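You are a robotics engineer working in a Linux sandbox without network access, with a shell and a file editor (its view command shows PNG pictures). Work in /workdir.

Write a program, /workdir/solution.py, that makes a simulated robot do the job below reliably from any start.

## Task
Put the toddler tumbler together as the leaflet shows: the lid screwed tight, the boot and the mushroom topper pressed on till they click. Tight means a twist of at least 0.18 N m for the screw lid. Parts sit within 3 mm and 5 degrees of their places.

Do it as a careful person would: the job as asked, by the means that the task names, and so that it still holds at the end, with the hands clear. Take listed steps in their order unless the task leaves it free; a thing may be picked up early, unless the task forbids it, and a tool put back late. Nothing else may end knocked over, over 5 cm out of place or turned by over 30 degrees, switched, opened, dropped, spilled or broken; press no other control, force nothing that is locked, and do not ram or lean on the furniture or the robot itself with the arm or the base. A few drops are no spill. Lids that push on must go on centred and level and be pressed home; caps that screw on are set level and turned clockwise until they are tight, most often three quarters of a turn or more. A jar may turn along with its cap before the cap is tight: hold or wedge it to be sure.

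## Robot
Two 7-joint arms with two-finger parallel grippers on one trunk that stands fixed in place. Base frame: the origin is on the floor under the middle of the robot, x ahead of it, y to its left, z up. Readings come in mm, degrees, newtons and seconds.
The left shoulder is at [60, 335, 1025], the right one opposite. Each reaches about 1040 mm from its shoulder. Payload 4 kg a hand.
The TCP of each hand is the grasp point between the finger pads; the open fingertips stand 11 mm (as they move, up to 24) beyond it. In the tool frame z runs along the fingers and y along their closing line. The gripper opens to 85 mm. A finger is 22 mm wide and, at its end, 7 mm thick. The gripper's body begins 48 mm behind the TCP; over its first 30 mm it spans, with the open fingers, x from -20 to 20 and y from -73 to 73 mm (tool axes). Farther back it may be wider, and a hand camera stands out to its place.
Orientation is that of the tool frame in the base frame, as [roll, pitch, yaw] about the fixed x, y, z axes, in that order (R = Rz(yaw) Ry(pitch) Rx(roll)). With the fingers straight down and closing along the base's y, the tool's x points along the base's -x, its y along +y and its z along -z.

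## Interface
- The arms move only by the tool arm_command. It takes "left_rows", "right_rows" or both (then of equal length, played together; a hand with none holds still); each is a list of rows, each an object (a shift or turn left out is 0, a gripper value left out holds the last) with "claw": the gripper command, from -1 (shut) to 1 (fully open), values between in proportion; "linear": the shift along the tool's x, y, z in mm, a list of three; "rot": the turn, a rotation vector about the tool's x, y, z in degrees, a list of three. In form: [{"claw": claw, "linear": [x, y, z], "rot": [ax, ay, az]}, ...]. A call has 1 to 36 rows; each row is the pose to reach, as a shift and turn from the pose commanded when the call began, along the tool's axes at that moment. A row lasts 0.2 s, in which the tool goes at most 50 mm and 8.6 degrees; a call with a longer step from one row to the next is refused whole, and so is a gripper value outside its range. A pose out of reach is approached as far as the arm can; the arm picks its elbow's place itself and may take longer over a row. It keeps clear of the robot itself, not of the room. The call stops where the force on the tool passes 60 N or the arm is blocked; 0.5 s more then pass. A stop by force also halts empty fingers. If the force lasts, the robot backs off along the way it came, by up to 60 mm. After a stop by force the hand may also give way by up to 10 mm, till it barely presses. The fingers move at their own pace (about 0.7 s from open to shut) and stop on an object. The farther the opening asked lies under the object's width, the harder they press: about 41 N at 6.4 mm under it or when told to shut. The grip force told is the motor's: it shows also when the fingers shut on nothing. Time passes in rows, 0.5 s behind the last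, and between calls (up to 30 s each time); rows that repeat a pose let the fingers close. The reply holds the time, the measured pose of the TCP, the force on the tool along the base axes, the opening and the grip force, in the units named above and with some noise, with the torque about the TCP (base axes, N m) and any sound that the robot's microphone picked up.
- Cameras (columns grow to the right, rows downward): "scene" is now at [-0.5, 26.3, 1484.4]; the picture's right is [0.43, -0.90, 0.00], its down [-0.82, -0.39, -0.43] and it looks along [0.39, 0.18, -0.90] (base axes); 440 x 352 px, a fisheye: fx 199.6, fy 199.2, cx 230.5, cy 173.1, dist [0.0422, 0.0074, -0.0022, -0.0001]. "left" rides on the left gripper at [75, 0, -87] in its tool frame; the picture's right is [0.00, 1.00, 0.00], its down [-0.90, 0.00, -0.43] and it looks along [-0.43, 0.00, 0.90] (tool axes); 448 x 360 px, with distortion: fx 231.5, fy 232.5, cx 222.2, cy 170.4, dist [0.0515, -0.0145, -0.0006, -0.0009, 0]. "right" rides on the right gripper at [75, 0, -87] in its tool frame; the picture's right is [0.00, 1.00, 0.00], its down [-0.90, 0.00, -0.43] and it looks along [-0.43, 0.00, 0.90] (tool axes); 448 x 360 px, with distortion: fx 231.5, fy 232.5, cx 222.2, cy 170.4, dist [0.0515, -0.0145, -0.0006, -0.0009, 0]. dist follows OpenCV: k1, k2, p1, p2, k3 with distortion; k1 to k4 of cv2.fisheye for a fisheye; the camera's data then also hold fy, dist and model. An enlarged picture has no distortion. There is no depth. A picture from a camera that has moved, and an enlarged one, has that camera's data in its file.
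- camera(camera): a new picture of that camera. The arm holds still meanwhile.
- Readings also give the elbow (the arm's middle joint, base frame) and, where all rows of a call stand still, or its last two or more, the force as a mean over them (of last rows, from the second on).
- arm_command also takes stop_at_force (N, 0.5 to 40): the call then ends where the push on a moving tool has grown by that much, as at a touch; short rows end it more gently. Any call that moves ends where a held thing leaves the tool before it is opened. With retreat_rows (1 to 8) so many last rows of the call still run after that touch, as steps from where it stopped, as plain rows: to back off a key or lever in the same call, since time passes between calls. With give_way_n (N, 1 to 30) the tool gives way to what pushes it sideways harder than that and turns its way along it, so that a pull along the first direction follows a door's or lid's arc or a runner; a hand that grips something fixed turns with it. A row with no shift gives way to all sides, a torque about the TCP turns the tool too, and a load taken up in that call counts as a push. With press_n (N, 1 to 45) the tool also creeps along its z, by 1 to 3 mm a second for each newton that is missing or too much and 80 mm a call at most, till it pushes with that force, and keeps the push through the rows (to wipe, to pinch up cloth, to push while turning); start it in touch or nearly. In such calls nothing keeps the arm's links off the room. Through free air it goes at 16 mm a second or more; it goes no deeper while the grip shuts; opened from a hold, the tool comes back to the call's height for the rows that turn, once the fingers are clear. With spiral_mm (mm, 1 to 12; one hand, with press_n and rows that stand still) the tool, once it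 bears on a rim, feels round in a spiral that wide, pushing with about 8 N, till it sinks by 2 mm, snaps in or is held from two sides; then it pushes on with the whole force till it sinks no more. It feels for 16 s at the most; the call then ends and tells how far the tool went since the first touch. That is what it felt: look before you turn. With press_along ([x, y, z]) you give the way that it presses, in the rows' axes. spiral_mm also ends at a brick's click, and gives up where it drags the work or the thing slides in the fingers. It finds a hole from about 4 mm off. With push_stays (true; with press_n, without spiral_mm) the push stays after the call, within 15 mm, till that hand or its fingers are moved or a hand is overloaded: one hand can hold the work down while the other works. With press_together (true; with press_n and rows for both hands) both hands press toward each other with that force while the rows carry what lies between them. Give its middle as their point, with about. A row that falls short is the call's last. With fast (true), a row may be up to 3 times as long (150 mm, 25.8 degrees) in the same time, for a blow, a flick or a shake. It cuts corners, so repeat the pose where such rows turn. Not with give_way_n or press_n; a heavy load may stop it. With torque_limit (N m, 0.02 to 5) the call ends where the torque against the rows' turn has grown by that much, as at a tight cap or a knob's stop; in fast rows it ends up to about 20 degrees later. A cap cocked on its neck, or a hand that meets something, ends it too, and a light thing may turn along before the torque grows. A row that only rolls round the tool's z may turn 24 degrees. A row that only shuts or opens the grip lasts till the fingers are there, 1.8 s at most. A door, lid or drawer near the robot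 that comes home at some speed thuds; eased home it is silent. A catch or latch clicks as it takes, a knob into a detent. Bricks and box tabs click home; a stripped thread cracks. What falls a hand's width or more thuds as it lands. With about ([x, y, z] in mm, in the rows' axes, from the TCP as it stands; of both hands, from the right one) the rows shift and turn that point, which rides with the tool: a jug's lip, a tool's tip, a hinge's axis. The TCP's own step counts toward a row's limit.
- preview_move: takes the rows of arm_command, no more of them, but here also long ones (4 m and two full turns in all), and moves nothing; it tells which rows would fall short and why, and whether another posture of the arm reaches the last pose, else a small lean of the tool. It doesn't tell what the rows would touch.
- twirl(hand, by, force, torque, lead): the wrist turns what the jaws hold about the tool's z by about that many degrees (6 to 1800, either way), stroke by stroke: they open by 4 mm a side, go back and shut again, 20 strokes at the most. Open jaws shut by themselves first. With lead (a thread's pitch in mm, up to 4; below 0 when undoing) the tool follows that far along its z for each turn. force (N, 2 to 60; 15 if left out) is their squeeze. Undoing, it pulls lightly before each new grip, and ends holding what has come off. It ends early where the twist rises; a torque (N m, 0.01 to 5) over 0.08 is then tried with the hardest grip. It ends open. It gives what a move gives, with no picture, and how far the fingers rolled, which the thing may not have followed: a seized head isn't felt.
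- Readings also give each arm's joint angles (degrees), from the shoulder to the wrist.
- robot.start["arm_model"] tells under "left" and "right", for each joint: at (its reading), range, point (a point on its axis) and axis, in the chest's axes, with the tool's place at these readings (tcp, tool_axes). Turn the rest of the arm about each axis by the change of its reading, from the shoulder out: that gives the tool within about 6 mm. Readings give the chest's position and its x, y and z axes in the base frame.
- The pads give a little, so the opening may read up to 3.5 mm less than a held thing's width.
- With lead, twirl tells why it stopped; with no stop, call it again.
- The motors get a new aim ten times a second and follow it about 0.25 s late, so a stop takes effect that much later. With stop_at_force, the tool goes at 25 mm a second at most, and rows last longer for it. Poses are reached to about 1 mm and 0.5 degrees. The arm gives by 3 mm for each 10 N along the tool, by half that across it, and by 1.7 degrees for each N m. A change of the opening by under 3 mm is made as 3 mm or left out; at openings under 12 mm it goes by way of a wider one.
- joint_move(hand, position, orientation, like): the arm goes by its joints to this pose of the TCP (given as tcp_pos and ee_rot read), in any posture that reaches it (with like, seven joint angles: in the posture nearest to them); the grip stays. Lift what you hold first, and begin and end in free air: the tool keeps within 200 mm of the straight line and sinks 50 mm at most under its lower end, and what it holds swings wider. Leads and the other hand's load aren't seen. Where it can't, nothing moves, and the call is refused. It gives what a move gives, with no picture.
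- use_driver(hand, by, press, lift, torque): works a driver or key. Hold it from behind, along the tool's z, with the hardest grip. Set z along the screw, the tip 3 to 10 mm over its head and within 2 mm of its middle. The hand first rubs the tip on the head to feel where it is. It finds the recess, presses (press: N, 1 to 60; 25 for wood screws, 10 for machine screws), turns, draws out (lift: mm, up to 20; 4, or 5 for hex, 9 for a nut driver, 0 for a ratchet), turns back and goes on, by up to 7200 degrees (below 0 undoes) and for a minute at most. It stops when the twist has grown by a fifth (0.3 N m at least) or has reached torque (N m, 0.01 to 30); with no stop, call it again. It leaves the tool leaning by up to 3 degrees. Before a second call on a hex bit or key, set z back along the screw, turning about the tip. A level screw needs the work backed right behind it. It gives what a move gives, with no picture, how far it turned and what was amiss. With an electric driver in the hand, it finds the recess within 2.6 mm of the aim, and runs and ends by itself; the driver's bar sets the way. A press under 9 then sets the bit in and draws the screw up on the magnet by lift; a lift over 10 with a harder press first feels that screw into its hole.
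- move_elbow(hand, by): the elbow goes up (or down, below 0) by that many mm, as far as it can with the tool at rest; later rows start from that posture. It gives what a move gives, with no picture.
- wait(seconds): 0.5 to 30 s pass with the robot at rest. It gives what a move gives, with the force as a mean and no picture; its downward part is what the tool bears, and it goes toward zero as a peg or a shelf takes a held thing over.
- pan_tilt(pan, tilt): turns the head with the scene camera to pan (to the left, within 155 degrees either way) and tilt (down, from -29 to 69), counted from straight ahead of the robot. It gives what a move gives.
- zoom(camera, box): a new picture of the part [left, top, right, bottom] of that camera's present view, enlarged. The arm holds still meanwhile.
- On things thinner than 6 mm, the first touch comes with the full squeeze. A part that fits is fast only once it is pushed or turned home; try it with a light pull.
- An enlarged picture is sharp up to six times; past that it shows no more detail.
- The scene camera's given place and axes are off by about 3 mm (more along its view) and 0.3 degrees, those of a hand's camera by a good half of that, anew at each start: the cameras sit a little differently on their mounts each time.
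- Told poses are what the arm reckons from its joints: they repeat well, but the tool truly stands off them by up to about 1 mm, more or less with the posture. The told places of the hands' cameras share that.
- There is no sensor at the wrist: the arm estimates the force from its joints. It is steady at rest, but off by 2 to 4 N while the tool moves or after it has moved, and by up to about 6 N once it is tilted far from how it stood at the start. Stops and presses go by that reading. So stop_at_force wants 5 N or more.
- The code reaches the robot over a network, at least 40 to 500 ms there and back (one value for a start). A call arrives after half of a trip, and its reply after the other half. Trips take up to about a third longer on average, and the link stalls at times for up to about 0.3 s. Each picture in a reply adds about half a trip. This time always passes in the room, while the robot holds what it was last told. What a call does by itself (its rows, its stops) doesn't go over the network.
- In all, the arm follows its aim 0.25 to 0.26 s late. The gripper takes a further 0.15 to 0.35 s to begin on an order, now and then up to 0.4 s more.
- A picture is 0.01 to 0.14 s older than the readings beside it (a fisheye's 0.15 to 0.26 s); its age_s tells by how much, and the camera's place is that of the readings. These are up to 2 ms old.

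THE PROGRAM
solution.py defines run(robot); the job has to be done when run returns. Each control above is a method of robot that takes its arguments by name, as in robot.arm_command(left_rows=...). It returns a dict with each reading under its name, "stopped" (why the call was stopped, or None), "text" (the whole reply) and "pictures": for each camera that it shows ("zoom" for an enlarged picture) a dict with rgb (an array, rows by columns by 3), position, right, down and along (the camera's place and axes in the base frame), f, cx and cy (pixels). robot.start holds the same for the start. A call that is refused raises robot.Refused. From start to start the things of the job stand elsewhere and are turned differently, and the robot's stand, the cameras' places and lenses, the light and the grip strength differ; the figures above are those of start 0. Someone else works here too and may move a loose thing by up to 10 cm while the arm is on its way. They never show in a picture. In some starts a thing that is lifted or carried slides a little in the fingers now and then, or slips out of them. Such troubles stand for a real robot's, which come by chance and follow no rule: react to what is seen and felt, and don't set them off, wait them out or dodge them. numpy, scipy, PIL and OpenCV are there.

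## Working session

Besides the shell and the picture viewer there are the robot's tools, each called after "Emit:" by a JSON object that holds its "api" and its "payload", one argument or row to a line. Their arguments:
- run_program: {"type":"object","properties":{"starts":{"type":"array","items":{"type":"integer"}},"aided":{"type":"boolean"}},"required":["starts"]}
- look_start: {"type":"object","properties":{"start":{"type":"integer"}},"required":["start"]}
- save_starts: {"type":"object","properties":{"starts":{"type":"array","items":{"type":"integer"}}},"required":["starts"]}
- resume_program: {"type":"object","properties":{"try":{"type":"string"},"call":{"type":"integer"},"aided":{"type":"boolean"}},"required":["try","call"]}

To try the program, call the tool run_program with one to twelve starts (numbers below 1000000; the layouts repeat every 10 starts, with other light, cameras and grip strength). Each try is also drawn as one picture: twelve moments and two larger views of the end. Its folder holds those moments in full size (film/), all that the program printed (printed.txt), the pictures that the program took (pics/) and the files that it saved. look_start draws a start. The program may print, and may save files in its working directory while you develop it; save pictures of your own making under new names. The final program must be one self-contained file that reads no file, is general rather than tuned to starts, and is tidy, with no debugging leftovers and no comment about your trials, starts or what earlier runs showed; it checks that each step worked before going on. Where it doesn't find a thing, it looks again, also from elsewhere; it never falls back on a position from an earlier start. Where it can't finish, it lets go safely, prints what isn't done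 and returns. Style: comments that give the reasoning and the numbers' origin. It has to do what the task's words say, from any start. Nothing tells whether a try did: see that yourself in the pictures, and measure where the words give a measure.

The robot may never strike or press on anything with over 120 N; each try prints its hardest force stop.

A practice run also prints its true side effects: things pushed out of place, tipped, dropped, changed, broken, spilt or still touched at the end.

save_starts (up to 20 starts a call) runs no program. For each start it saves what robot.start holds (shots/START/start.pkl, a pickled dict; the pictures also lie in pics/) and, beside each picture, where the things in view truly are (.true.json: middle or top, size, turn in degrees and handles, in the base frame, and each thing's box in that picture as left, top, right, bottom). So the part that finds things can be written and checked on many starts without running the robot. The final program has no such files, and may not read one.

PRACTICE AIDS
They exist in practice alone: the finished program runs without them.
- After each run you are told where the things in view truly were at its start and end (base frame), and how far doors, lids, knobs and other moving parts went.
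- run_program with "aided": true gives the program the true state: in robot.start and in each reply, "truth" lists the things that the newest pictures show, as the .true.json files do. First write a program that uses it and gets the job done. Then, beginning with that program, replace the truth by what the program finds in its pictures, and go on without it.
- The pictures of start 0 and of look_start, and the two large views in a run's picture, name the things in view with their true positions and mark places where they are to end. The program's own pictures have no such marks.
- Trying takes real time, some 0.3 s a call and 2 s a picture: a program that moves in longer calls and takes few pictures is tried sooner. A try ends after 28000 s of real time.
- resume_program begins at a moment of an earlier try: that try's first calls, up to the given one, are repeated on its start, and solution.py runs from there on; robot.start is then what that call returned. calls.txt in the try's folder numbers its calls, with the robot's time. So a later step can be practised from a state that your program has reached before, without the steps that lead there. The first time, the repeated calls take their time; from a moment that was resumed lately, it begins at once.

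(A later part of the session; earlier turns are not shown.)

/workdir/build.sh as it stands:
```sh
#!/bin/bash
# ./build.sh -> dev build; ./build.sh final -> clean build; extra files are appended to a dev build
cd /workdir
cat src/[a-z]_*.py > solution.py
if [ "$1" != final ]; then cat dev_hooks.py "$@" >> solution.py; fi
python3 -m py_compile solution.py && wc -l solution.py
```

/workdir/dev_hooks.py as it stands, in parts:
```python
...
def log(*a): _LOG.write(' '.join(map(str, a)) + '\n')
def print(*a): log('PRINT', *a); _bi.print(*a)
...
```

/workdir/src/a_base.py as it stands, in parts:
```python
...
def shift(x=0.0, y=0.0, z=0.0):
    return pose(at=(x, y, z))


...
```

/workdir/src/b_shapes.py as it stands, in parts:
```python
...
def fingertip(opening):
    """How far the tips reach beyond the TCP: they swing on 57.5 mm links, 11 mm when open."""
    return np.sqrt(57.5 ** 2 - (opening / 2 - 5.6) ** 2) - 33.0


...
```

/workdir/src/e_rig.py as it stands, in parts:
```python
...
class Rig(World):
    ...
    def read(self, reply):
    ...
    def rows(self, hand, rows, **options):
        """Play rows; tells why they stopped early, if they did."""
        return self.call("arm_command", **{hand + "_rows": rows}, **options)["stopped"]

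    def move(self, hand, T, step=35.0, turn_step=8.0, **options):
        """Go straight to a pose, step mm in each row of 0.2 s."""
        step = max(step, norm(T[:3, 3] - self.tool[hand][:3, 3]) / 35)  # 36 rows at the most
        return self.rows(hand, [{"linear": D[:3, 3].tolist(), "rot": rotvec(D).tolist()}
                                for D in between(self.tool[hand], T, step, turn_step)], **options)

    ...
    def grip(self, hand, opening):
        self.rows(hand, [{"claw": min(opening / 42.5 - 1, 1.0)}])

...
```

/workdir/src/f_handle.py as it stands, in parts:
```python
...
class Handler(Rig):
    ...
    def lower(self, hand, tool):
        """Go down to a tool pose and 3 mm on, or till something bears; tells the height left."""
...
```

Emit:
{"api": "run_program", "payload": {
  "starts": [0,1,2,3,4,6,7,8,9],
  "aided": true
}}

```text
start 0: the program ran to its end; ended at 595 s after 347 calls; force stops 0; side effects: none; picture: runs/021_start0/film.png
truly, at the start (base frame, mm): silicone boot middle [676.0, 23.0, 754.0], turned 41.0 degrees; handle ring middle [707.0, 514.0, 757.0], turned -19.0 degrees; drinking straw middle [634.0, -86.0, 840.0], turned -112.0 degrees; toddler tumbler middle [669.0, 337.0, 769.0], turned 132.0 degrees; screw lid middle [658.0, 125.0, 757.0], turned -112.0 degrees; mushroom topper middle [763.0, 92.0, 753.0], turned -12.0 degrees; straw holder middle [634.0, -86.0, 763.0], turned -112.0 degrees; wooden stand middle [636.0, 433.0, 784.0], turned -61.0 degrees
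truly, at the end (base frame, mm): silicone boot middle [582.0, 28.0, 754.0], turned 51.0 degrees; handle ring middle [582.0, 28.0, 826.0], turned 19.0 degrees; drinking straw middle [582.0, 28.0, 842.0], turned -91.0 degrees; toddler tumbler middle [582.0, 28.0, 812.0], turned 133.0 degrees; screw lid middle [582.0, 28.0, 881.0], turned -123.0 degrees; mushroom topper middle [582.0, 28.0, 938.0], turned -42.0 degrees; wooden stand middle [636.0, 433.0, 784.0], turned -61.0 degrees
Setback: the fingers didn't close on the boot
Setback: the fingers didn't close on the boot
Setback: the boot slipped out of the fingers
Setback: the straw won't line up
done: ['boot', 'tumbler', 'ring', 'lid', 'straw', 'topper']

start 1: the program ran to its end; ended at 532 s after 306 calls; force stops 0; side effects: none; picture: runs/021_start1/film.png
truly, at the start (base frame, mm): silicone boot middle [569.0, 174.0, 754.0], turned 10.0 degrees; handle ring middle [627.0, 337.0, 757.0], turned -22.0 degrees; drinking straw middle [810.0, -143.0, 840.0], turned -56.0 degrees; toddler tumbler middle [730.0, 199.0, 769.0], turned -136.0 degrees; screw lid middle [677.0, 58.0, 757.0], turned -58.0 degrees; mushroom topper middle [577.0, 36.0, 753.0], turned -118.0 degrees; wooden stand middle [690.0, 420.0, 784.0], turned -90.0 degrees
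truly, at the end (base frame, mm): silicone boot middle [571.0, 172.0, 754.0], turned 8.0 degrees; handle ring middle [571.0, 172.0, 826.0], turned 156.0 degrees; drinking straw middle [571.0, 173.0, 842.0], turned -18.0 degrees; toddler tumbler middle [571.0, 172.0, 812.0], turned 89.0 degrees; screw lid middle [571.0, 172.0, 881.0], turned -72.0 degrees; mushroom topper middle [571.0, 173.0, 938.0], turned -109.0 degrees
Setback: the tumbler is no longer where it was
Setback: the straw won't line up
done: ['boot', 'tumbler', 'ring', 'lid', 'straw', 'topper']

start 2: the program ran to its end; ended at 544 s after 288 calls; force stops 0; side effects: none; picture: runs/021_start2/film.png
truly, at the start (base frame, mm): silicone boot middle [565.0, 39.0, 754.0], turned 55.0 degrees; handle ring middle [781.0, 54.0, 757.0], turned 80.0 degrees; drinking straw middle [631.0, -103.0, 840.0], turned -113.0 degrees; toddler tumbler middle [692.0, 209.0, 769.0], turned 174.0 degrees; screw lid middle [714.0, -191.0, 757.0], turned -82.0 degrees; mushroom topper middle [716.0, -107.0, 753.0], turned 72.0 degrees; straw holder middle [631.0, -103.0, 763.0], turned -113.0 degrees; wooden stand middle [690.0, 370.0, 784.0], turned -90.0 degrees
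truly, at the end (base frame, mm): silicone boot middle [566.0, 41.0, 754.0], turned 55.0 degrees; handle ring middle [566.0, 41.0, 826.0], turned 19.0 degrees; drinking straw middle [566.0, 40.0, 842.0], turned -90.0 degrees; toddler tumbler middle [566.0, 41.0, 812.0], turned 98.0 degrees; screw lid middle [566.0, 41.0, 881.0], turned -55.0 degrees; mushroom topper middle [566.0, 40.0, 938.0], turned 121.0 degrees
Setback: the tumbler keeps moving
done: ['boot', 'tumbler', 'ring', 'lid', 'straw', 'topper']

start 3: the program ran to its end; ended at 519 s after 290 calls; force stops 0; side effects: none; picture: runs/021_start3/film.png
truly, at the start (base frame, mm): silicone boot middle [572.0, 46.0, 754.0], turned -37.0 degrees; handle ring middle [764.0, 201.0, 757.0], turned 91.0 degrees; drinking straw middle [602.0, -64.0, 840.0], turned -53.0 degrees; toddler tumbler middle [680.0, 225.0, 769.0], turned -87.0 degrees; screw lid middle [806.0, 25.0, 757.0], turned -90.0 degrees; mushroom topper middle [695.0, 58.0, 753.0], turned 120.0 degrees; straw holder middle [601.0, -64.0, 763.0], turned -53.0 degrees
truly, at the end (base frame, mm): silicone boot middle [574.0, 45.0, 754.0], turned -36.0 degrees; handle ring middle [574.0, 46.0, 826.0], turned -158.0 degrees; drinking straw middle [574.0, 44.0, 842.0], turned -42.0 degrees; toddler tumbler middle [574.0, 45.0, 812.0], turned 87.0 degrees; screw lid middle [574.0, 45.0, 881.0], turned -120.0 degrees; mushroom topper middle [574.0, 45.0, 937.0], turned 110.0 degrees
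Setback: the tumbler is no longer where it was
done: ['boot', 'tumbler', 'ring', 'lid', 'straw', 'topper']

start 4: the program ran to its end; ended at 117 s after 71 calls; force stops 0; side effects: tc boot is still touched; picture: runs/021_start4/film.png
truly, at the start (base frame, mm): silicone boot middle [643.0, 6.0, 754.0], turned 7.0 degrees; handle ring middle [597.0, 313.0, 757.0], turned 111.0 degrees; drinking straw middle [715.0, -118.0, 840.0], turned -60.0 degrees; toddler tumbler middle [612.0, 161.0, 769.0], turned -64.0 degrees; screw lid middle [617.0, -146.0, 757.0], turned -109.0 degrees; mushroom topper middle [754.0, 27.0, 753.0], turned 85.0 degrees; wooden stand middle [586.0, 308.0, 784.0], turned -117.0 degrees; straw holder middle [715.0, -118.0, 763.0], turned -60.0 degrees
truly, at the end (base frame, mm): silicone boot middle [330.0, -481.0, 1064.0], turned 63.0 degrees; handle ring middle [597.0, 313.0, 757.0], turned 111.0 degrees; drinking straw middle [715.0, -118.0, 840.0], turned -60.0 degrees; toddler tumbler middle [612.0, 161.0, 769.0], turned -64.0 degrees; screw lid middle [617.0, -146.0, 757.0], turned -109.0 degrees; mushroom topper middle [754.0, 27.0, 753.0], turned 85.0 degrees; wooden stand middle [586.0, 308.0, 784.0], turned -117.0 degrees
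Setback: the boot slipped out of the fingers
Setback: the boot slipped out of the fingers
Setback: the fingers didn't close on the boot
Setback: the boot slipped out of the fingers
done: []

start 6: the program ran to its end; ended at 672 s after 330 calls; force stops 0; side effects: tc topper on the floor; picture: runs/021_start6/film.png
truly, at the start (base frame, mm): silicone boot middle [600.0, 43.0, 754.0], turned 97.0 degrees; handle ring middle [647.0, 340.0, 757.0], turned -169.0 degrees; drinking straw middle [626.0, -154.0, 840.0], turned -89.0 degrees; toddler tumbler middle [688.0, -57.0, 769.0], turned 4.0 degrees; screw lid middle [838.0, 174.0, 757.0], turned 3.0 degrees; mushroom topper middle [680.0, 222.0, 753.0], turned -131.0 degrees; straw holder middle [626.0, -154.0, 763.0], turned -89.0 degrees; wooden stand middle [597.0, 434.0, 784.0], turned -113.0 degrees
truly, at the end (base frame, mm): silicone boot middle [602.0, 42.0, 754.0], turned 97.0 degrees; handle ring middle [602.0, 42.0, 826.0], turned 162.0 degrees; toddler tumbler middle [602.0, 42.0, 812.0], turned -125.0 degrees; screw lid middle [602.0, 42.0, 881.0], turned -30.0 degrees; mushroom topper middle [815.0, 79.0, 14.0], turned -140.0 degrees; wooden stand middle [597.0, 434.0, 784.0], turned -113.0 degrees
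Setback: the left arm took another posture than planned
Setback: the topper slipped out of the fingers
Setback: the topper can't be found
Setback: the topper is no longer where it was
done: ['boot', 'tumbler', 'ring', 'lid', 'straw']

start 7: the program ran to its end; ended at 600 s after 363 calls; force stops 0; side effects: none; picture: runs/021_start7/film.png
truly, at the start (base frame, mm): silicone boot middle [606.0, 10.0, 754.0], turned 113.0 degrees; handle ring middle [590.0, 311.0, 757.0], turned -146.0 degrees; drinking straw middle [734.0, -103.0, 840.0], turned -94.0 degrees; toddler tumbler middle [727.0, 29.0, 769.0], turned -121.0 degrees; screw lid middle [562.0, 109.0, 757.0], turned 93.0 degrees; mushroom topper middle [690.0, 158.0, 753.0], turned -47.0 degrees; wooden stand middle [690.0, 420.0, 784.0], turned -90.0 degrees; straw holder middle [734.0, -103.0, 763.0], turned -94.0 degrees
truly, at the end (base frame, mm): silicone boot middle [608.0, 9.0, 754.0], turned 111.0 degrees; handle ring middle [608.0, 9.0, 826.0], turned 160.0 degrees; drinking straw middle [608.0, 9.0, 842.0], turned -68.0 degrees; toddler tumbler middle [608.0, 9.0, 812.0], turned -167.0 degrees; screw lid middle [608.0, 9.0, 881.0], turned 98.0 degrees; mushroom topper middle [609.0, 9.0, 938.0], turned -76.0 degrees
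Setback: the tumbler is no longer where it was
Setback: the lid doesn't get tight
done: ['boot', 'tumbler', 'ring', 'lid', 'straw', 'topper']

start 8: the program ran to its end; ended at 682 s after 332 calls; force stops 0; side effects: none; picture: runs/021_start8/film.png
truly, at the start (base frame, mm): silicone boot middle [623.0, 10.0, 754.0], turned 119.0 degrees; handle ring middle [555.0, 270.0, 757.0], turned -155.0 degrees; drinking straw middle [714.0, -169.0, 840.0], turned -94.0 degrees; toddler tumbler middle [745.0, 294.0, 769.0], turned 15.0 degrees; screw lid middle [709.0, 119.0, 757.0], turned 141.0 degrees; mushroom topper middle [816.0, 201.0, 753.0], turned 23.0 degrees; straw holder middle [714.0, -169.0, 763.0], turned -94.0 degrees
truly, at the end (base frame, mm): silicone boot middle [626.0, 8.0, 754.0], turned 120.0 degrees; handle ring middle [626.0, 8.0, 826.0], turned 40.0 degrees; drinking straw middle [625.0, 8.0, 842.0], turned -94.0 degrees; toddler tumbler middle [626.0, 8.0, 812.0], turned -64.0 degrees; screw lid middle [626.0, 8.0, 881.0], turned 128.0 degrees; mushroom topper middle [625.0, 8.0, 938.0], turned -5.0 degrees
Setback: the tumbler slipped out of the fingers
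Setback: the straw won't line up
done: ['boot', 'tumbler', 'ring', 'lid', 'straw', 'topper']

start 9: the program ran to its end; ended at 485 s after 294 calls; force stops 0; side effects: tc topper is still touched; picture: runs/021_start9/film.png
truly, at the start (base frame, mm): silicone boot middle [624.0, 2.0, 754.0], turned 113.0 degrees; handle ring middle [609.0, 245.0, 757.0], turned 128.0 degrees; drinking straw middle [724.0, -126.0, 840.0], turned -117.0 degrees; toddler tumbler middle [764.0, 0.0, 769.0], turned -42.0 degrees; screw lid middle [580.0, -160.0, 757.0], turned -13.0 degrees; mushroom topper middle [632.0, 125.0, 753.0], turned 124.0 degrees; straw holder middle [724.0, -125.0, 763.0], turned -117.0 degrees
truly, at the end (base frame, mm): silicone boot middle [626.0, 0.0, 754.0], turned 114.0 degrees; handle ring middle [626.0, 0.0, 826.0], turned -158.0 degrees; toddler tumbler middle [626.0, 0.0, 812.0], turned -141.0 degrees; screw lid middle [626.0, 0.0, 881.0], turned -35.0 degrees; mushroom topper middle [330.0, 480.0, 1063.0], turned -29.0 degrees
Setback: the lid slipped out of the fingers
Setback: the topper slipped out of the fingers
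Setback: joint_move was refused: it found no way there; nothing moved
Setback: joint_move was refused: it found no way there; nothing moved
Setback: joint_move was refused: it found no way there; nothing moved
done: ['boot', 'tumbler', 'ring', 'lid', 'straw']
```

```bash
cd /workdir && python3 summ.py 021 | sed 's/PRINT Setback: //g; s/the commanded pose is now the measured//g; s/out of the fingers//g' | cut -c1-1100
```

```text
021_start0 real 681 cpu 40 sim 594.5 calls 347 twist 10 [0.02, 0.15, 0.31, 0.5] low
    the fingers didn't close on the boot ; #40 stopped in row 1 (left hand): the held thing left the tool;  o ; the fingers didn't close on the boot ; !! moved boot [676.0, 21.0, 754.0] -> [675.0, 21.0, 798.0] 0 ; !! moved boot [675.0, 21.0, 798.0] -> [680.0, 24.0, 754.0] 0 ; the boot slipped  ; [#117 20: snap] ; the straw won't line up ; [#345 30: snap, pop]
021_start1 real 647 cpu 35 sim 531.5 calls 306 twist 12 [0.39, 0.18, 0.51, 0.36] low v1tumb:358/0.47
    the tumbler is no longer where it was ; [#66 30: snap] ; #67 stopped in row 3 (left hand): the held thing left the tool;  o ; the straw won't line up ; [#304 20: snap]
021_start2 real 627 cpu 30 sim 543.6 calls 288 twist 10 [0.02, 0.08, 0.49, 0.49] low v18tumb:303/0.62
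    the tumbler keeps moving ; [#71 30: snap] ; #72 stopped in row 3 (left hand): the held thing left the tool;  o ; [#286 20: snap]
021_start3 real 616 cpu 38 sim 519.0 calls 290 twist 9 [-0.02, -0.04, 0.18, 0.49] low v3tumb:366/0.43 v7tumb:500/0.62
    the tumbler is no longer where it was ; [#80 30: snap] ; #256 stopped in row 1 (right hand): the held thing left the tool;   ; #261 dev19 ; [#288 30: snap]
021_start4 real 111 cpu 13 sim 116.5 calls 71 twist 0 [] low
    !! moved boot [643.0, 5.0, 754.0] -> [644.0, 5.0, 798.0] 0 ; !! moved boot [644.0, 5.0, 798.0] -> [643.0, 5.0, 754.0] 0 ; the boot slipped  ; !! moved boot [644.0, 4.0, 754.0] -> [644.0, 4.0, 798.0] 0 ; !! moved boot [644.0, 4.0, 798.0] -> [644.0, 3.0, 754.0] 0 ; the boot slipped  ; the fingers didn't close on the boot ; !! moved boot [646.0, 2.0, 797.0] -> [596.0, 1.0, 794.0] 0 ; the boot slipped  ; !! moved boot [596.0, 1.0, 794.0] -> [551.0, -292.0, 955.0] 14 ; !! moved boot [551.0, -292.0, 955.0] -> [330.0, -481.0, 1064.0] 20
021_start6 real 778 cpu 33 sim 672.3 calls 330 twist 10 [0.0, 0.11, 0.36, 0.41] low v17tumb:305/0.59
    !! slid tumbler [-2.13 -0.35 -0.57] tilt 4 at [602.0, 41.0, 874.0] ; [#71 30: snap] ; #235 dev26 ; the left arm took another posture than planned ; !! moved topper [633.0, 81.0, 961.0] -> [602.0, 42.0, 990.0] 0 ; the topper slipped  ; !! moved topper [602.0, 42.0, 990.0] -> [525.0, 351.0, 1051.0] 11 ; !! moved topper [525.0, 351.0, 1051.0] -> [330.0, 480.0, 1063.0] 21 ; !! moved topper [330.0, 480.0, 1063.0] -> [439.0, 412.0, 1008.0] 11 ; !! moved topper [439.0, 412.0, 1008.0] -> [514.0, 228.0, 942.0] 5 ; !! moved topper [514.0, 228.0, 942.0] -> [446.0, 400.0, 1004.0] 14 ; !! moved topper [446.0, 400.0, 1004.0] -> [329.0, 481.0, 1063.0] 21 ; !! moved topper [330.0, 481.0, 1063.0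] -> [583.0, 428.0, 957.0] 16 ; !! moved topper [582.0, 429.0, 957.0] -> [330.0, 481.0, 1062.0] 18 ; !! moved topper [330.0, 481.0, 1062.0] -> [541.0, 413.0, 999.0] 26 ; !! moved topper [541.0, 413.0, 999.0] -> [714.0, 228.0, 941.0] 6 ; !! moved topper [714.0, 228.0, 941.0] -> [330.0, 481.0, 1061.0] 18 ; !! moved topper [330.0, 481.0, 1062.0] -> [715.0, 428.0, 940.0] 6 ; !! moved topper [715.0, 428.0, 941.
021_start7 real 772 cpu 29 sim 599.6 calls 363 twist 21 [0.26, 0.21, 0.19, 0.42] low v1tumb:230/0.07
    !! moved tumbler [727.0, 29.0, 769.0] -> [738.0, 81.0, 769.0] 90 ; !! moved tumbler [738.0, 81.0, 769.0] -> [743.0, 88.0, 769.0] 90 ; the tumbler is no longer where it was ; [#66 30: snap] ; #67 stopped in row 3 (left hand): the held thing left the tool;  o ; the lid doesn't get tight ; [#361 20: snap]
021_start8 real 791 cpu 39 sim 682.3 calls 332 twist 10 [-0.02, 0.11, 0.21, 0.53] low v4tumb:171/0.57
    !! moved tumbler [745.0, 292.0, 769.0] -> [752.0, 246.0, 769.0] 90 ; #24 stopped in row 4 (left hand): the held thing left the tool;  o ; !! moved tumbler [752.0, 246.0, 769.0] -> [758.0, 226.0, 769.0] 90 ; the tumbler slipped  ; !! slid tumbler [-2.67  0.67  0.25] tilt 4 at [625.0, 8.0, 874.0] ; [#87 30: snap] ; #88 stopped in row 3 (left hand): the held thing left the tool;  o ; the straw won't line up ; [#329 20: snap]
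021_start9 real 555 cpu 37 sim 484.9 calls 291 twist 9 [-0.01, 0.08, 0.21, 0.5] low
    [#64 30: snap] ; !! slid ring [-0.82  2.67  1.68] tilt 10 at [608.0, 68.0, 900.0] ; !! moved lid [580.0, -160.0, 757.0] -> [589.0, -177.0, 757.0] 0 ; #112 stopped in row 4 (right hand): the held thing left the tool;   ; the lid slipped  ; #261 stopped in row 1 (left hand): the held thing left the tool;  o ; !! moved topper [632.0, 125.0, 753.0] -> [586.0, 99.0, 754.0] 146 ; #262 stopped in row 4 (left hand): the held thing left the tool;  o ; !! moved topper [586.0, 99.0, 754.0] -> [591.0, 106.0, 754.0] 177 ; the topper slipped  ; REFUSED joint_move {'hand': 'left', 'position': [501.0, -64.0, 900.0], 'orientation': [79.0, -9.0, 15.0], 'like': [-4.0, ; joint_move was refused: it found no way there; nothing moved ; REFUSED joint_move {'hand': 'left', 'position': [556.0, -1.0, 1006.0], 'orientation': [78.0, 13.0, 29.0], 'like': [-14.0 ; joint_move was refused: it found no way there; nothing moved ; REFUSED joint_move {'hand': 'left', 'position': [556.0, -1.0, 1006.0], 'orientation': [78.0, 13.0, 29.0], 'like': [-14.0 ; joint_move was refused: it found no way there; nothing moved
```

```bash
cd /workdir && cat > lg.sh <<'E'
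#!/bin/bash
# lg.sh RUN FROM TO [grep -v pattern]: log lines between two call numbers
awk -v a="$2" -v b="$3" '{ if ($1 ~ /^#[0-9]+$/) n=substr($1,2)+0; if (n>=a && n<=b) print }' /workdir/runs/$1/log.txt | grep -v "leaflet${4:+\\|$4}" | sed "s/{'stop_at_force': \([0-9]*\)}/saf\1/; s/the commanded pose is now the measured//; s/stopped in row \([0-9]*\) ([a-z]* hand):/STOP\1/; s/^ *//; s/, /,/g; s/  */ /g" | cut -c1-${W:-170}
E
chmod +x lg.sh; grep "claw6[01]\|claw79\|claw78\|claw83" runs/021_start0/log.txt runs/021_start4/log.txt | cut -d' ' -f7- | sed 's/p\[.*T//' | tr '\n' ';'; echo; ./lg.sh 021_start4 55 66 ">\|v[0-9]"; for s in 0 1 2 3 6 7 8 9; do echo -n "s$s: "; awk '/>take topper/{p=1} />release/{p=0} p' runs/021_start$s/log.txt | grep -o "op[0-9.]*/[0-9.]*" | uniq | sed -n 3,16p | tr -d op | tr '\n' ' '; echo; done; ./lg.sh 021_start0 340 347
```

```text
#12 12.8 arm_c l claw83  0.02/0.15 op85.2/0.1 ;#17 23.6 arm_c l claw83  0.15/0.16 op85.2/0.1 ;#21 29.9 arm_c l claw60  0.18/0.15 op60.8/2.0 ;#22 31.2 arm_c l claw83  0.25/0.15 op82.8/0.0 ;#30 45.7 arm_c l claw83  0.1/0.17 op82.8/0.0 ;#36 61.3 arm_c l claw83  0.23/0.01 op82.8/0.2 ;#40 68.2 arm_c l claw60  0.08/0.01 op60.8/2.0 stopped in row 1 (left hand): the held thing left the tool; the commanded pose is now the measured one;#41 69.4 arm_c l claw83  0.08/0.01 op83.7/0.1 ;#47 78.2 arm_c l claw83  0.05/-0.06 op83.7/0.1 ;#50 82.6 arm_c l claw83  0.08/-0.04 op83.7/0.0 ;#54 88.7 arm_c l claw60  0.16/-0.04 op61.1/2.2 ;#56 91.2 arm_c l claw83  0.07/-0.03 op82.8/0.1 ;#63 101.0 arm_c l claw83  -0.03/-0.05 op82.8/0.1 ;#67 108.3 arm_c l claw83  0.28/-0.02 op82.8/0.0 ;#71 114.4 arm_c l claw60  0.23/-0.04 op60.5/2.2 ;#75 124.2 arm_c l claw78  0.17/-0.05 op78.4/0.1 ;#12 14.0 arm_c r claw83  0.13/0.05 op85.3/0.2 ;#15 18.2 arm_c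 r claw83  0.17/-0.01 op85.3/0.0 ;#19 24.7 arm_c r claw60  0.38/0.01 op60.5/2.4 ;#21 27.4 arm_c r claw83  0.03/0.01 op82.8/0.0 ;#27 36.3 arm_c r claw83  0.08/-0.02 op82.8/0.1 ;#30 41.2 arm_c r claw83  0.23/-0.03 op82.8/0.0 ;#34 47.6 arm_c r claw60  0.26/-0.02 op60.8/3.0 ;#36 50.4 arm_c r claw83  -0.1/-0.02 op83.5/0.0 ;#42 59.2 arm_c r claw83  -0.06/-0.09 op83.5/0.0 ;#45 64.5 arm_c r claw83  0.14/-0.08 op83.5/0.1 ;#49 70.7 arm_c r claw60  0.28/-0.07 op61.2/1.4 ;#50 71.9 arm_c r claw83  0.26/-0.08 op83.2/0.1 ;#56 81.6 arm_c r claw83  -0.01/0.04 op83.2/0.0 ;#63 101.0 arm_c r claw83  0.12/-0.08 op83.2/0.0 ;#67 107.4 arm_c r claw60  0.21/-0.08 op60.5/3.4 ;
#56 81.6 arm_c r claw83 p[329.7,-479.8,1080.3] F[-0.6,0.0,-0.7] T-0.01/0.04 op83.2/0.0 
#63 101.0 arm_c r claw83 p[629.1,-24.0,837.8] F[1.4,-0.9,0.7] T0.12/-0.08 op83.2/0.0 
#64 103.5 arm_c r x9 saf9 p[636.6,-11.5,799.8] F[0.8,0.1,1.3] T0.29/-0.08 op83.2/0.2 
#66 106.2 arm_c r x9 saf9 p[643.4,-1.7,767.7] F[-0.3,0.2,0.9] T0.29/-0.08 op83.2/0.1 
s0: 25.7/4.6 25.7/4.8 26.4/0.0 27.9/12.9 26.4/0.0 28.8/15.6 28.8/15.9 
s1: 47.3/0.1 26.0/3.6 26.0/3.9 26.0/3.4 26.0/3.5 68.0/0.2 27.5/9.1 28.4/11.7 28.4/11.9 
s2: 47.2/0.0 26.0/3.2 26.0/3.1 26.0/3.7 26.0/3.5 70.5/0.0 28.8/17.3 70.5/0.0 28.8/17.4 28.8/16.5 28.8/17.1 28.8/16.4 
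s3: 47.6/0.0 26.0/3.0 26.0/3.5 26.0/3.9 26.0/3.1 70.9/0.1 70.9/0.0 70.9/0.1 27.9/9.9 28.3/14.9 28.3/14.5 28.3/14.7 28.3/14.4 28.3/14.8 
s6: 46.7/0.0 25.8/2.8 25.8/2.4 25.8/2.9 25.8/2.0 25.8/2.5 25.8/2.6 25.5/0.0 25.5/0.1 25.8/2.3 25.8/2.8 25.8/2.4 25.8/2.5 25.5/0.0 
s7: 47.2/0.2 25.7/3.3 25.7/2.3 25.7/3.3 25.7/3.2 25.4/0.0 25.7/0.1 27.3/9.1 28.1/11.3 25.7/0.1 28.1/11.0 28.1/12.0 28.1/11.7 28.1/11.5 
s8: 46.7/0.1 25.3/4.5 25.9/7.1 25.3/4.2 25.6/0.1 25.6/0.0 28.0/11.5 25.6/0.0 25.6/0.1 25.6/0.0 25.6/0.1 28.8/14.6 28.8/14.7 
s9: 46.8/0.0 26.4/2.7 14.8/0.8 47.3/0.0 47.3/0.1 47.3/0.2 47.3/0.1 47.3/0.0 26.0/2.8 26.0/3.4 26.0/2.5 26.0/2.8 26.0/3.1 26.0/3.4 
#340 580.9 arm_c l claw0 p[582.4,28.0,1020.8] F[1.8,-0.7,-1.1] T-0.02/0.17 op0.0/25.1 
#341 583.0 arm_c l x8 saf10 p[581.0,27.7,984.6] F[0.0,-0.2,2.0] T0.19/0.19 op0.0/25.3 
#342 583.8 arm_c l x1 saf10 p[580.8,28.7,984.5] F[0.7,0.6,2.3] T0.16/0.18 op0.0/25.7 
>lower left t=583.8 #342
#343 585.6 arm_c l x6 saf7 p[580.9,27.9,976.0] F[1.4,0.7,6.0] T-0.01/0.2 op0.0/31.1 
#344 587.8 arm_c l x8 {'press_n': 20} p[581.9,27.5,975.5] F[-0.3,0.5,20.5] T-0.01/0.19 op0.0/31.1 
#345 589.9 arm_c l x8 {'press_n': 30} p[582.3,27.0,974.7] F[-2.0,3.1,31.0] T0.03/0.18 op0.0/30.4 heard: snap,pop
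#346 591.1 arm_c l x3 p[581.7,28.3,997.9] F[2.0,-1.3,0.2] T0.09/0.19 op0.0/25.3 
<step cpu 5.7
#347 594.5 joint l dev6 p[329.4,479.7,1080.4] F[1.7,-0.1,0.4] T0.18/0.14 op0.0/25.2 
PRINT done: ['boot','tumbler','ring','lid','straw','topper']
END boot [582.0,28.0,754.0] 0 | tumbler [582.0,28.0,812.0] 0 | ring [582.0,28.0,826.0] 0 | lid [582.0,28.0,881.0] 0 | straw [582.0,28.0,842.0] 0 | topper [582.0,28.0,938.
real 681 cpu 40 sim 594.5 calls 347
```

```bash
cd /workdir && awk '/>insert straw/{p=1} /line up/{p=0} p' runs/021_start1/log.txt | grep -v "joint\|>" | sed "s/{'stop_at_force': \([0-9]*\)}//; s/F\[.*//; s/^ *//; s/  */ /g; s/yaw.*//" | head -24 | cut -c1-170; ./lg.sh 021_start9 259 264 ">\|v[0-9]"; ./lg.sh 021_start9 110 113 ">\|v[0-9]"; ./lg.sh 021_start8 21 25 ">\|v[0-9]"
cat > e10.py <<'E'
RESUME='runs/021_start0/'+[f for f in sorted(_os.listdir('/workdir/runs/021_start0'), key=lambda f:(len(f),f)) if f.startswith('state_')][-1]
def GO(j):
    j.read(j.robot.start); j.loads={}; hand='left'
    j.lower(hand, shift(z=-21)@j.tool[hand])
    for f in (20,30,38,45): j.rows(hand,[{}]*8,press_n=f)
    j.move(hand, shift(z=20)@j.tool[hand])
E
./build.sh e10.py
```

```text
doubts [0.32 0.2 ] 2
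v24 straw mid [ 570.66 171.42 1035.02] tilt 0.7 moved [-0.04 -0.81 -0.87] rot [0.36 0.3 0. ] seen [[174.77, 0.83], [149.83, 0.99]] TRUE [572.0, 172.0, 1034.0] tilt 0 
v24 lid mid [569.56 171.42 881.67] tilt 0.0 moved [-0.36 -1.14 -0.43] rot [ 0. 0. -0.] seen [[376.19, 0.93], [423.32, 0.88]] TRUE [571.0, 173.0, 881.0] tilt 0 
#233 417.7 arm_c r x7 p[562.2, 168.0, 1091.6] 
#234 418.5 arm_c r x1 p[562.3, 167.9, 1091.7] 
#235 419.3 arm_c r x1 p[561.9, 167.1, 1092.2] 
doubts [0.25 0.19] 2
v25 straw mid [ 568.92 171.59 1004.83] tilt 0.3 moved [-0.43 0.19 0.4 ] rot [-0.21 -0.04 0.31] seen [[175.51, 0.8], [155.29, 1.0]] TRUE [570.0, 172.0, 1004.0] tilt 0 
v25 lid mid [569.85 171.84 881.22] tilt 0.0 moved [ 0.28 0.42 -0.45] rot [ 0. 0. -0.] seen [[415.5, 0.94], [423.57, 0.96]] TRUE [571.0, 173.0, 881.0] tilt 0 
#238 421.0 arm_c r x1 p[562.7, 167.9, 1090.7] 
doubts [0.24 0.18] 2
v26 straw mid [ 570.66 172.43 1003.85] tilt 0.3 moved [-0.43 -0.05 -0.27] rot [-0.02 -0.02 0.07] seen [[173.25, 0.85], [155.16, 1.0]] TRUE [572.0, 173.0, 1003.0] tilt 1 
v26 lid mid [569.93 171.81 880.85] tilt 0.0 moved [ 0.08 -0.03 -0.38] rot [ 0. 0. -0.] seen [[407.46, 0.95], [423.57, 0.92]] TRUE [571.0, 173.0, 881.0] tilt 0 
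doubts [0.25 0.18] 2
v27 straw mid [ 570.81 172.44 1004.11] tilt 0.3 moved [-0.25 -0.07 -0.15] rot [ 0.01 0.01 -0.01] seen [[174.39, 0.87], [154.48, 0.99]] TRUE [572.0, 173.0, 1003.0] tilt 1 
v27 lid mid [570.08 171.83 880.56] tilt 0.0 moved [ 0.15 0.02 -0.28] rot [ 0. 0. -0.] seen [[409.18, 0.95], [425.14, 0.92]] TRUE [571.0, 173.0, 881.0] tilt 0 
doubts [0.25 0.18] 2
v28 straw mid [ 570.86 172.45 1003.81] tilt 0.3 moved [ 0.1 -0.01 0.28] rot [-0.01 -0.01 -0.02] seen [[174.52, 0.85], [154.43, 0.99]] TRUE [572.0, 173.0, 1003.0] tilt 1 
v28 lid mid [570.16 171.85 880.35] tilt 0.0 moved [ 0.09 0.02 -0.22] rot [ 0. 0. -0.] seen [[409.41, 0.94], [425.04, 0.93]] TRUE [571.0, 173.0, 881.0] tilt 0 
<step cpu 4.3
doubts [0.34 0.2 ] 2
v29 straw mid [ 569.71 171.44 1033.52] tilt 0.3 moved [ 0.13 -0.1 -0.42] rot [ 0.11 -0. -0.2 ] seen [[175.17, 0.96], [125.51, 0.92]] TRUE [571.0, 172.0, 1032.0] tilt 0 
v29 lid mid [570.09 171.93 880.26] tilt 0.0 moved [-0.07 0.08 -0.09] rot [-0. 0. -0.] seen [[379.8, 0.91], [360.89, 0.85]] TRUE [571.0, 173.0, 881.0] tilt 0 
#253 436.0 arm_c r x7 p[562.3, 168.1, 1089.1] 
#260 437.2 arm_c l x9 saf9 p[628.4,131.7,769.6] F[0.8,0.6,-0.1] T0.14/0.07 op46.8/0.0 
#261 439.1 arm_c l claw24 p[628.1,131.7,770.0] F[0.9,0.7,0.0] T0.14/0.07 op26.4/2.7 STOP1 the held thing left the tool; one
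#262 440.4 arm_c l x4 p[627.6,132.0,815.4] F[-0.1,-0.5,-0.8] T-0.14/0.07 op14.8/0.8 STOP4 the held thing left the tool; one
#263 441.3 arm_c l claw47 p[627.8,131.7,815.6] F[0.1,-0.5,-1.1] T-0.1/0.07 op47.3/0.0 
#264 442.3 arm_c l x2 p[616.6,153.3,838.7] F[0.1,-0.7,-0.5] T0.1/0.0 op47.3/0.0 
<step cpu 3.3
PRINT Setback: the topper slipped out of the fingers
#110 191.0 arm_c r x9 saf9 p[577.5,-164.9,764.2] F[-1.7,0.3,0.0] T-0.01/-0.01 op75.7/0.0 
#111 192.9 arm_c r claw0 p[577.1,-164.8,764.0] F[-1.3,0.3,0.0] T0.02/-0.03 op56.8/38.7 
#112 194.5 arm_c r x4 p[577.6,-164.6,809.4] F[-1.1,1.6,0.6] T-0.07/-0.01 op42.0/1.8 STOP4 the held thing left the tool; one
#113 196.2 arm_c r claw75 p[577.8,-164.3,809.7] F[-0.9,1.6,0.8] T-0.05/-0.02 op75.1/0.1 
#22 34.3 arm_c l x9 saf9 p[752.5,293.6,775.0] F[-0.5,1.1,0.9] T0.02/-0.22 op76.5/0.1 
#23 36.9 arm_c l claw0 p[752.0,294.1,775.5] F[-2.3,1.5,3.4] T0.05/-0.22 op57.9/36.3 
#24 39.0 arm_c l x4 p[752.1,293.4,820.1] F[0.7,0.8,-1.0] T-0.05/-0.23 op20.3/1.2 STOP4 the held thing left the tool; one
#25 41.0 arm_c l claw76 p[751.9,293.5,820.0] F[-0.6,0.5,-1.0] T-0.16/-0.22 op76.8/0.0 
1854 solution.py
```

Emit:
{"api": "resume_program", "payload": {
  "try": "runs/021_start0",
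  "call": 346
}}

```text
start 0: the program ran to its end; ended at 604 s after 6 calls; force stops 0; side effects: tc topper is still touched; picture: runs/022_start0/film.png
truly, at the start (base frame, mm): silicone boot middle [676.0, 23.0, 754.0], turned 41.0 degrees; handle ring middle [707.0, 514.0, 757.0], turned -19.0 degrees; drinking straw middle [634.0, -86.0, 840.0], turned -112.0 degrees; toddler tumbler middle [669.0, 337.0, 769.0], turned 132.0 degrees; screw lid middle [658.0, 125.0, 757.0], turned -112.0 degrees; mushroom topper middle [763.0, 92.0, 753.0], turned -12.0 degrees; straw holder middle [634.0, -86.0, 763.0], turned -112.0 degrees; wooden stand middle [636.0, 433.0, 784.0], turned -61.0 degrees
truly, at the end (base frame, mm): silicone boot middle [582.0, 28.0, 754.0], turned 51.0 degrees; handle ring middle [582.0, 28.0, 826.0], turned 19.0 degrees; drinking straw middle [582.0, 28.0, 842.0], turned -91.0 degrees; toddler tumbler middle [582.0, 28.0, 812.0], turned 133.0 degrees; screw lid middle [582.0, 28.0, 881.0], turned -123.0 degrees; mushroom topper middle [583.0, 27.0, 937.0], turned -42.0 degrees; straw holder middle [634.0, -86.0, 763.0], turned -112.0 degrees; leaflet middle [975.0, 186.0, 873.0], turned -81.0 degrees
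```

```bash
cd /workdir && ./lg.sh 022_start0 0 999 ">\|END"; grep -h -B3 "heard: snap" runs/021_start[12378]/log.txt | grep "op0.0" | cut -c7-130 | sed "s/arm_c//; s/{'stop_at_force': 7}//"; for s in 3; do ./lg.sh 021_start$s 256 256; done
```

```text
#335 594.1 arm_c l x12 saf7 p[581.7,28.5,974.9] F[-0.1,-0.5,2.7] T0.17/0.19 op0.0/25.2 
#336 596.3 arm_c l x8 {'press_n': 20} p[582.8,27.9,974.8] F[0.2,1.9,19.6] T0.11/0.19 op0.0/30.4 heard: snap
#337 598.5 arm_c l x8 {'press_n': 30} p[582.6,27.8,974.6] F[-0.4,1.5,29.2] T0.09/0.2 op0.0/30.5 heard: pop
#338 600.6 arm_c l x8 {'press_n': 38} p[582.7,27.3,974.5] F[-0.2,2.5,38.5] T0.13/0.19 op0.0/30.9 
#339 602.8 arm_c l x8 {'press_n': 45} p[583.2,27.3,974.4] F[-2.5,3.3,44.2] T0.14/0.18 op0.0/30.8 
#340 603.6 arm_c l x1 p[582.6,27.4,974.5] F[1.4,1.0,17.9] T0.05/0.18 op0.0/31.0 
real 23 cpu 1 sim 603.6 calls 340
#302 523.3  l x8 {'stop_at_force': 10} p[570.0, 173.0, 984.0] F[0.0, 0.1, -2.0] T-0.27/0.03 op0.0/35.1 
#303 525.1  l x6  p[569.4, 173.4, 975.9] F[0.7, -0.1, 1.0] T-0.22/0.03 op0.0/35.5 
#304 527.4  l x8 {'press_n': 20} p[571.7, 172.6, 974.3] F[-1.7, 1.7, 19.9] T-0.37/0.01 op0.0/37.1  heard: snap
#284 534.4  l x1 {'stop_at_force': 10} p[564.6, 40.4, 984.6] F[1.7, -1.3, -0.3] T-0.18/-0.02 op0.0/33.7 
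#285 536.3  l x6  p[564.7, 41.3, 976.5] F[-0.1, -0.7, 2.8] T-0.04/-0.02 op0.0/34.0 
#286 538.7  l x8 {'press_n': 20} p[565.8, 40.7, 975.0] F[0.4, 1.8, 19.0] T-0.2/0.0 op0.0/34.2  heard: snap
#286 509.9  l x6  p[575.2, 45.0, 976.2] F[-0.6, 0.2, 6.3] T-0.05/-0.05 op0.0/30.0 
#287 512.2  l x8 {'press_n': 20} p[575.9, 44.7, 975.5] F[-1.4, 2.4, 20.0] T0.0/-0.06 op0.0/30.3 
#288 514.4  l x8 {'press_n': 30} p[576.3, 44.5, 974.3] F[-4.9, 3.4, 29.4] T-0.04/-0.06 op0.0/30.3  heard: snap
#359 590.8  l x8 {'stop_at_force': 10} p[610.0, 9.1, 983.5] F[0.7, 1.6, -0.2] T-0.04/-0.02 op0.0/34.1 
#360 592.5  l x6  p[608.9, 8.9, 976.2] F[-1.3, 1.2, 4.9] T0.04/-0.02 op0.0/35.7 
#361 594.7  l x8 {'press_n': 20} p[610.2, 8.2, 974.8] F[-2.0, 1.2, 19.8] T-0.03/-0.02 op0.0/35.7  heard: snap
#327 670.6  l x8 {'stop_at_force': 10} p[626.1, 8.0, 983.8] F[0.2, 0.9, -1.5] T0.06/-0.06 op0.0/29.4 
#328 672.7  l x6  p[626.5, 7.5, 975.9] F[0.8, -0.2, 3.5] T-0.02/-0.06 op0.0/29.4 
#329 675.2  l x8 {'press_n': 20} p[627.6, 7.1, 974.7] F[-1.1, 1.8, 20.1] T0.01/-0.05 op0.0/29.6  heard: snap
#256 460.6 arm_c r claw24 p[697.1,52.5,769.6] F[-0.7,0.1,0.4] T-0.04/-0.1 op26.0/3.0 STOP1 the held thing left the tool; one
```

```bash
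cd /workdir && for s in 1 2 3 7 8; do grep "v[1-5] tumbler" runs/021_start$s/log.txt | head -4 | sed 's/moved.*seen/seen/; s/  */ /g' | cut -c1-150; echo; done; python3 - <<'E'
import cv2,numpy as np,glob
fs=['runs/021_start1/v001_look.jpg','runs/021_start2/v001_look.jpg','runs/021_start2/v002_look.jpg']+sorted(glob.glob('runs/021_start3/v00[123]_l*.jpg'))
a=[cv2.imread(f) for f in fs][:6]
while len(a)<6: a.append(a[0]*0)
cv2.imwrite('pics/a.png',np.vstack([np.hstack(a[:3]),np.hstack(a[3:])])); print(fs)
E
cat > e10.py <<'E'
RESUME='runs/021_start0/'+[f for f in sorted(_os.listdir('/workdir/runs/021_start0'), key=lambda f:(len(f),f)) if f.startswith('state_')][-1]
def GO(j):
    j.read(j.robot.start); j.loads={}; hand='left'
    j.grip(hand,40)
    T=j.tool[hand]; T=shift(z=891+fingertip(40)-T[2,3])@T
    j.lower(hand, T)
    for f in (20,30,38,45): j.rows(hand,[{}]*8,press_n=f)
    j.move(hand, shift(z=20)@j.tool[hand]);j.move(hand, shift(z=80)@j.tool[hand])
E
./build.sh e10.py
```

```text
 v1 tumbler mid [741.31 210.99 768.8 ] tilt 90.0 seen [[358.27, 0.47]] TRUE [730.0, 199.0, 769.0] tilt 90 yaw -136.0
 v2 tumbler mid [742.12 212. 768.8 ] tilt 90.0 seen [[0, 0]] TRUE [730.0, 199.0, 769.0] tilt 90 yaw -136.0
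 v3 tumbler mid [729.49 201.08 768.8 ] tilt 90.0 seen [[0, 0]] TRUE [730.0, 199.0, 769.0] tilt 90 yaw -136.0
 v4 tumbler mid [729.2 198.23 768.8 ] tilt 90.0 seen [[0, 0]] TRUE [730.0, 199.0, 769.0] tilt 90 yaw -136.0

 v1 tumbler mid [714.92 206. 768.8 ] tilt 90.0 seen [[0, 0]] TRUE [692.0, 209.0, 769.0] tilt 90 yaw 174.0
 v2 tumbler mid [690.62 210.58 768.8 ] tilt 90.0 seen [[0, 0]] TRUE [692.0, 209.0, 769.0] tilt 90 yaw 174.0
 v3 tumbler mid [715.29 206.26 768.8 ] tilt 90.0 seen [[0, 0]] TRUE [692.0, 209.0, 769.0] tilt 90 yaw 174.0
 v4 tumbler mid [690.75 209.51 768.8 ] tilt 90.0 seen [[0, 0]] TRUE [692.0, 209.0, 769.0] tilt 90 yaw 174.0

 v1 tumbler mid [678.11 244.19 768.8 ] tilt 90.0 seen [[0, 0]] TRUE [680.0, 225.0, 769.0] tilt 90 yaw -87.0
 v2 tumbler mid [679.68 224.52 768.8 ] tilt 90.0 seen [[0, 0]] TRUE [680.0, 225.0, 769.0] tilt 90 yaw -87.0
 v3 tumbler mid [679.09 229.19 768.8 ] tilt 90.0 seen [[365.56, 0.43]] TRUE [680.0, 225.0, 769.0] tilt 90 yaw -87.0
 v4 tumbler mid [679.15 224.79 768.8 ] tilt 90.0 seen [[0, 0]] TRUE [680.0, 225.0, 769.0] tilt 90 yaw -87.0

 v1 tumbler mid [810.58 188.73 768.8 ] tilt 90.0 seen [[229.6, 0.07]] TRUE [743.0, 88.0, 769.0] tilt 90 yaw -21.0
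 v2 tumbler mid [744.4 88.31 768.8 ] tilt 90.0 seen [[0, 0]] TRUE [743.0, 88.0, 769.0] tilt 90 yaw -21.0
 v3 tumbler mid [743.69 88.65 769.36] tilt 90.0 seen [[300.74, 0.73]] TRUE [743.0, 88.0, 769.0] tilt 90 yaw -21.0
 v4 tumbler mid [606.67 9.6 876.57] tilt 1.0 seen [[263.64, 0.63], [188.08, 0.82]] TRUE [606.0, 10.0, 878.0] tilt 1 yaw -165.0

 v1 tumbler mid [745.53 292.77 768.8 ] tilt 90.0 seen [[0, 0]] TRUE [745.0, 294.0, 769.0] tilt 90 yaw 15.0
 v2 tumbler mid [745.37 292.82 768.11] tilt 89.3 seen [[173.77, 0.78]] TRUE [745.0, 294.0, 769.0] tilt 90 yaw 15.0
 v3 tumbler mid [758.52 225.68 768.8 ] tilt 90.0 seen [[0, 0]] TRUE [758.0, 226.0, 769.0] tilt 90 yaw -75.0
 v4 tumbler mid [758.65 224.42 767.99] tilt 90.0 seen [[170.73, 0.57]] TRUE [758.0, 226.0, 769.0] tilt 90 yaw -75.0

['runs/021_start1/v001_look.jpg', 'runs/021_start2/v001_look.jpg', 'runs/021_start2/v002_look.jpg', 'runs/021_start3/v001_look.jpg', 'runs/021_start3/v002_look.jpg', 'runs/021_start3/v003_look.jpg']
1856 solution.py
```

Emit:
{"api": "resume_program", "payload": {
  "try": "runs/021_start0",
  "call": 346
}}

```text
start 0: the program ran to its end; ended at 614 s after 9 calls; force stops 0; side effects: none; picture: runs/023_start0/film.png
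truly, at the start (base frame, mm): silicone boot middle [676.0, 23.0, 754.0], turned 41.0 degrees; handle ring middle [707.0, 514.0, 757.0], turned -19.0 degrees; drinking straw middle [634.0, -86.0, 840.0], turned -112.0 degrees; toddler tumbler middle [669.0, 337.0, 769.0], turned 132.0 degrees; screw lid middle [658.0, 125.0, 757.0], turned -112.0 degrees; mushroom topper middle [763.0, 92.0, 753.0], turned -12.0 degrees; straw holder middle [634.0, -86.0, 763.0], turned -112.0 degrees; wooden stand middle [636.0, 433.0, 784.0], turned -61.0 degrees
truly, at the end (base frame, mm): silicone boot middle [583.0, 28.0, 754.0], turned 51.0 degrees; handle ring middle [583.0, 28.0, 826.0], turned 19.0 degrees; drinking straw middle [583.0, 27.0, 842.0], turned -95.0 degrees; toddler tumbler middle [583.0, 28.0, 812.0], turned 133.0 degrees; screw lid middle [583.0, 28.0, 881.0], turned -124.0 degrees; mushroom topper middle [582.0, 29.0, 938.0], turned -46.0 degrees; straw holder middle [634.0, -86.0, 763.0], turned -112.0 degrees; leaflet middle [975.0, 186.0, 873.0], turned -81.0 degrees; wooden stand middle [636.0, 433.0, 784.0], turned -61.0 degrees
```

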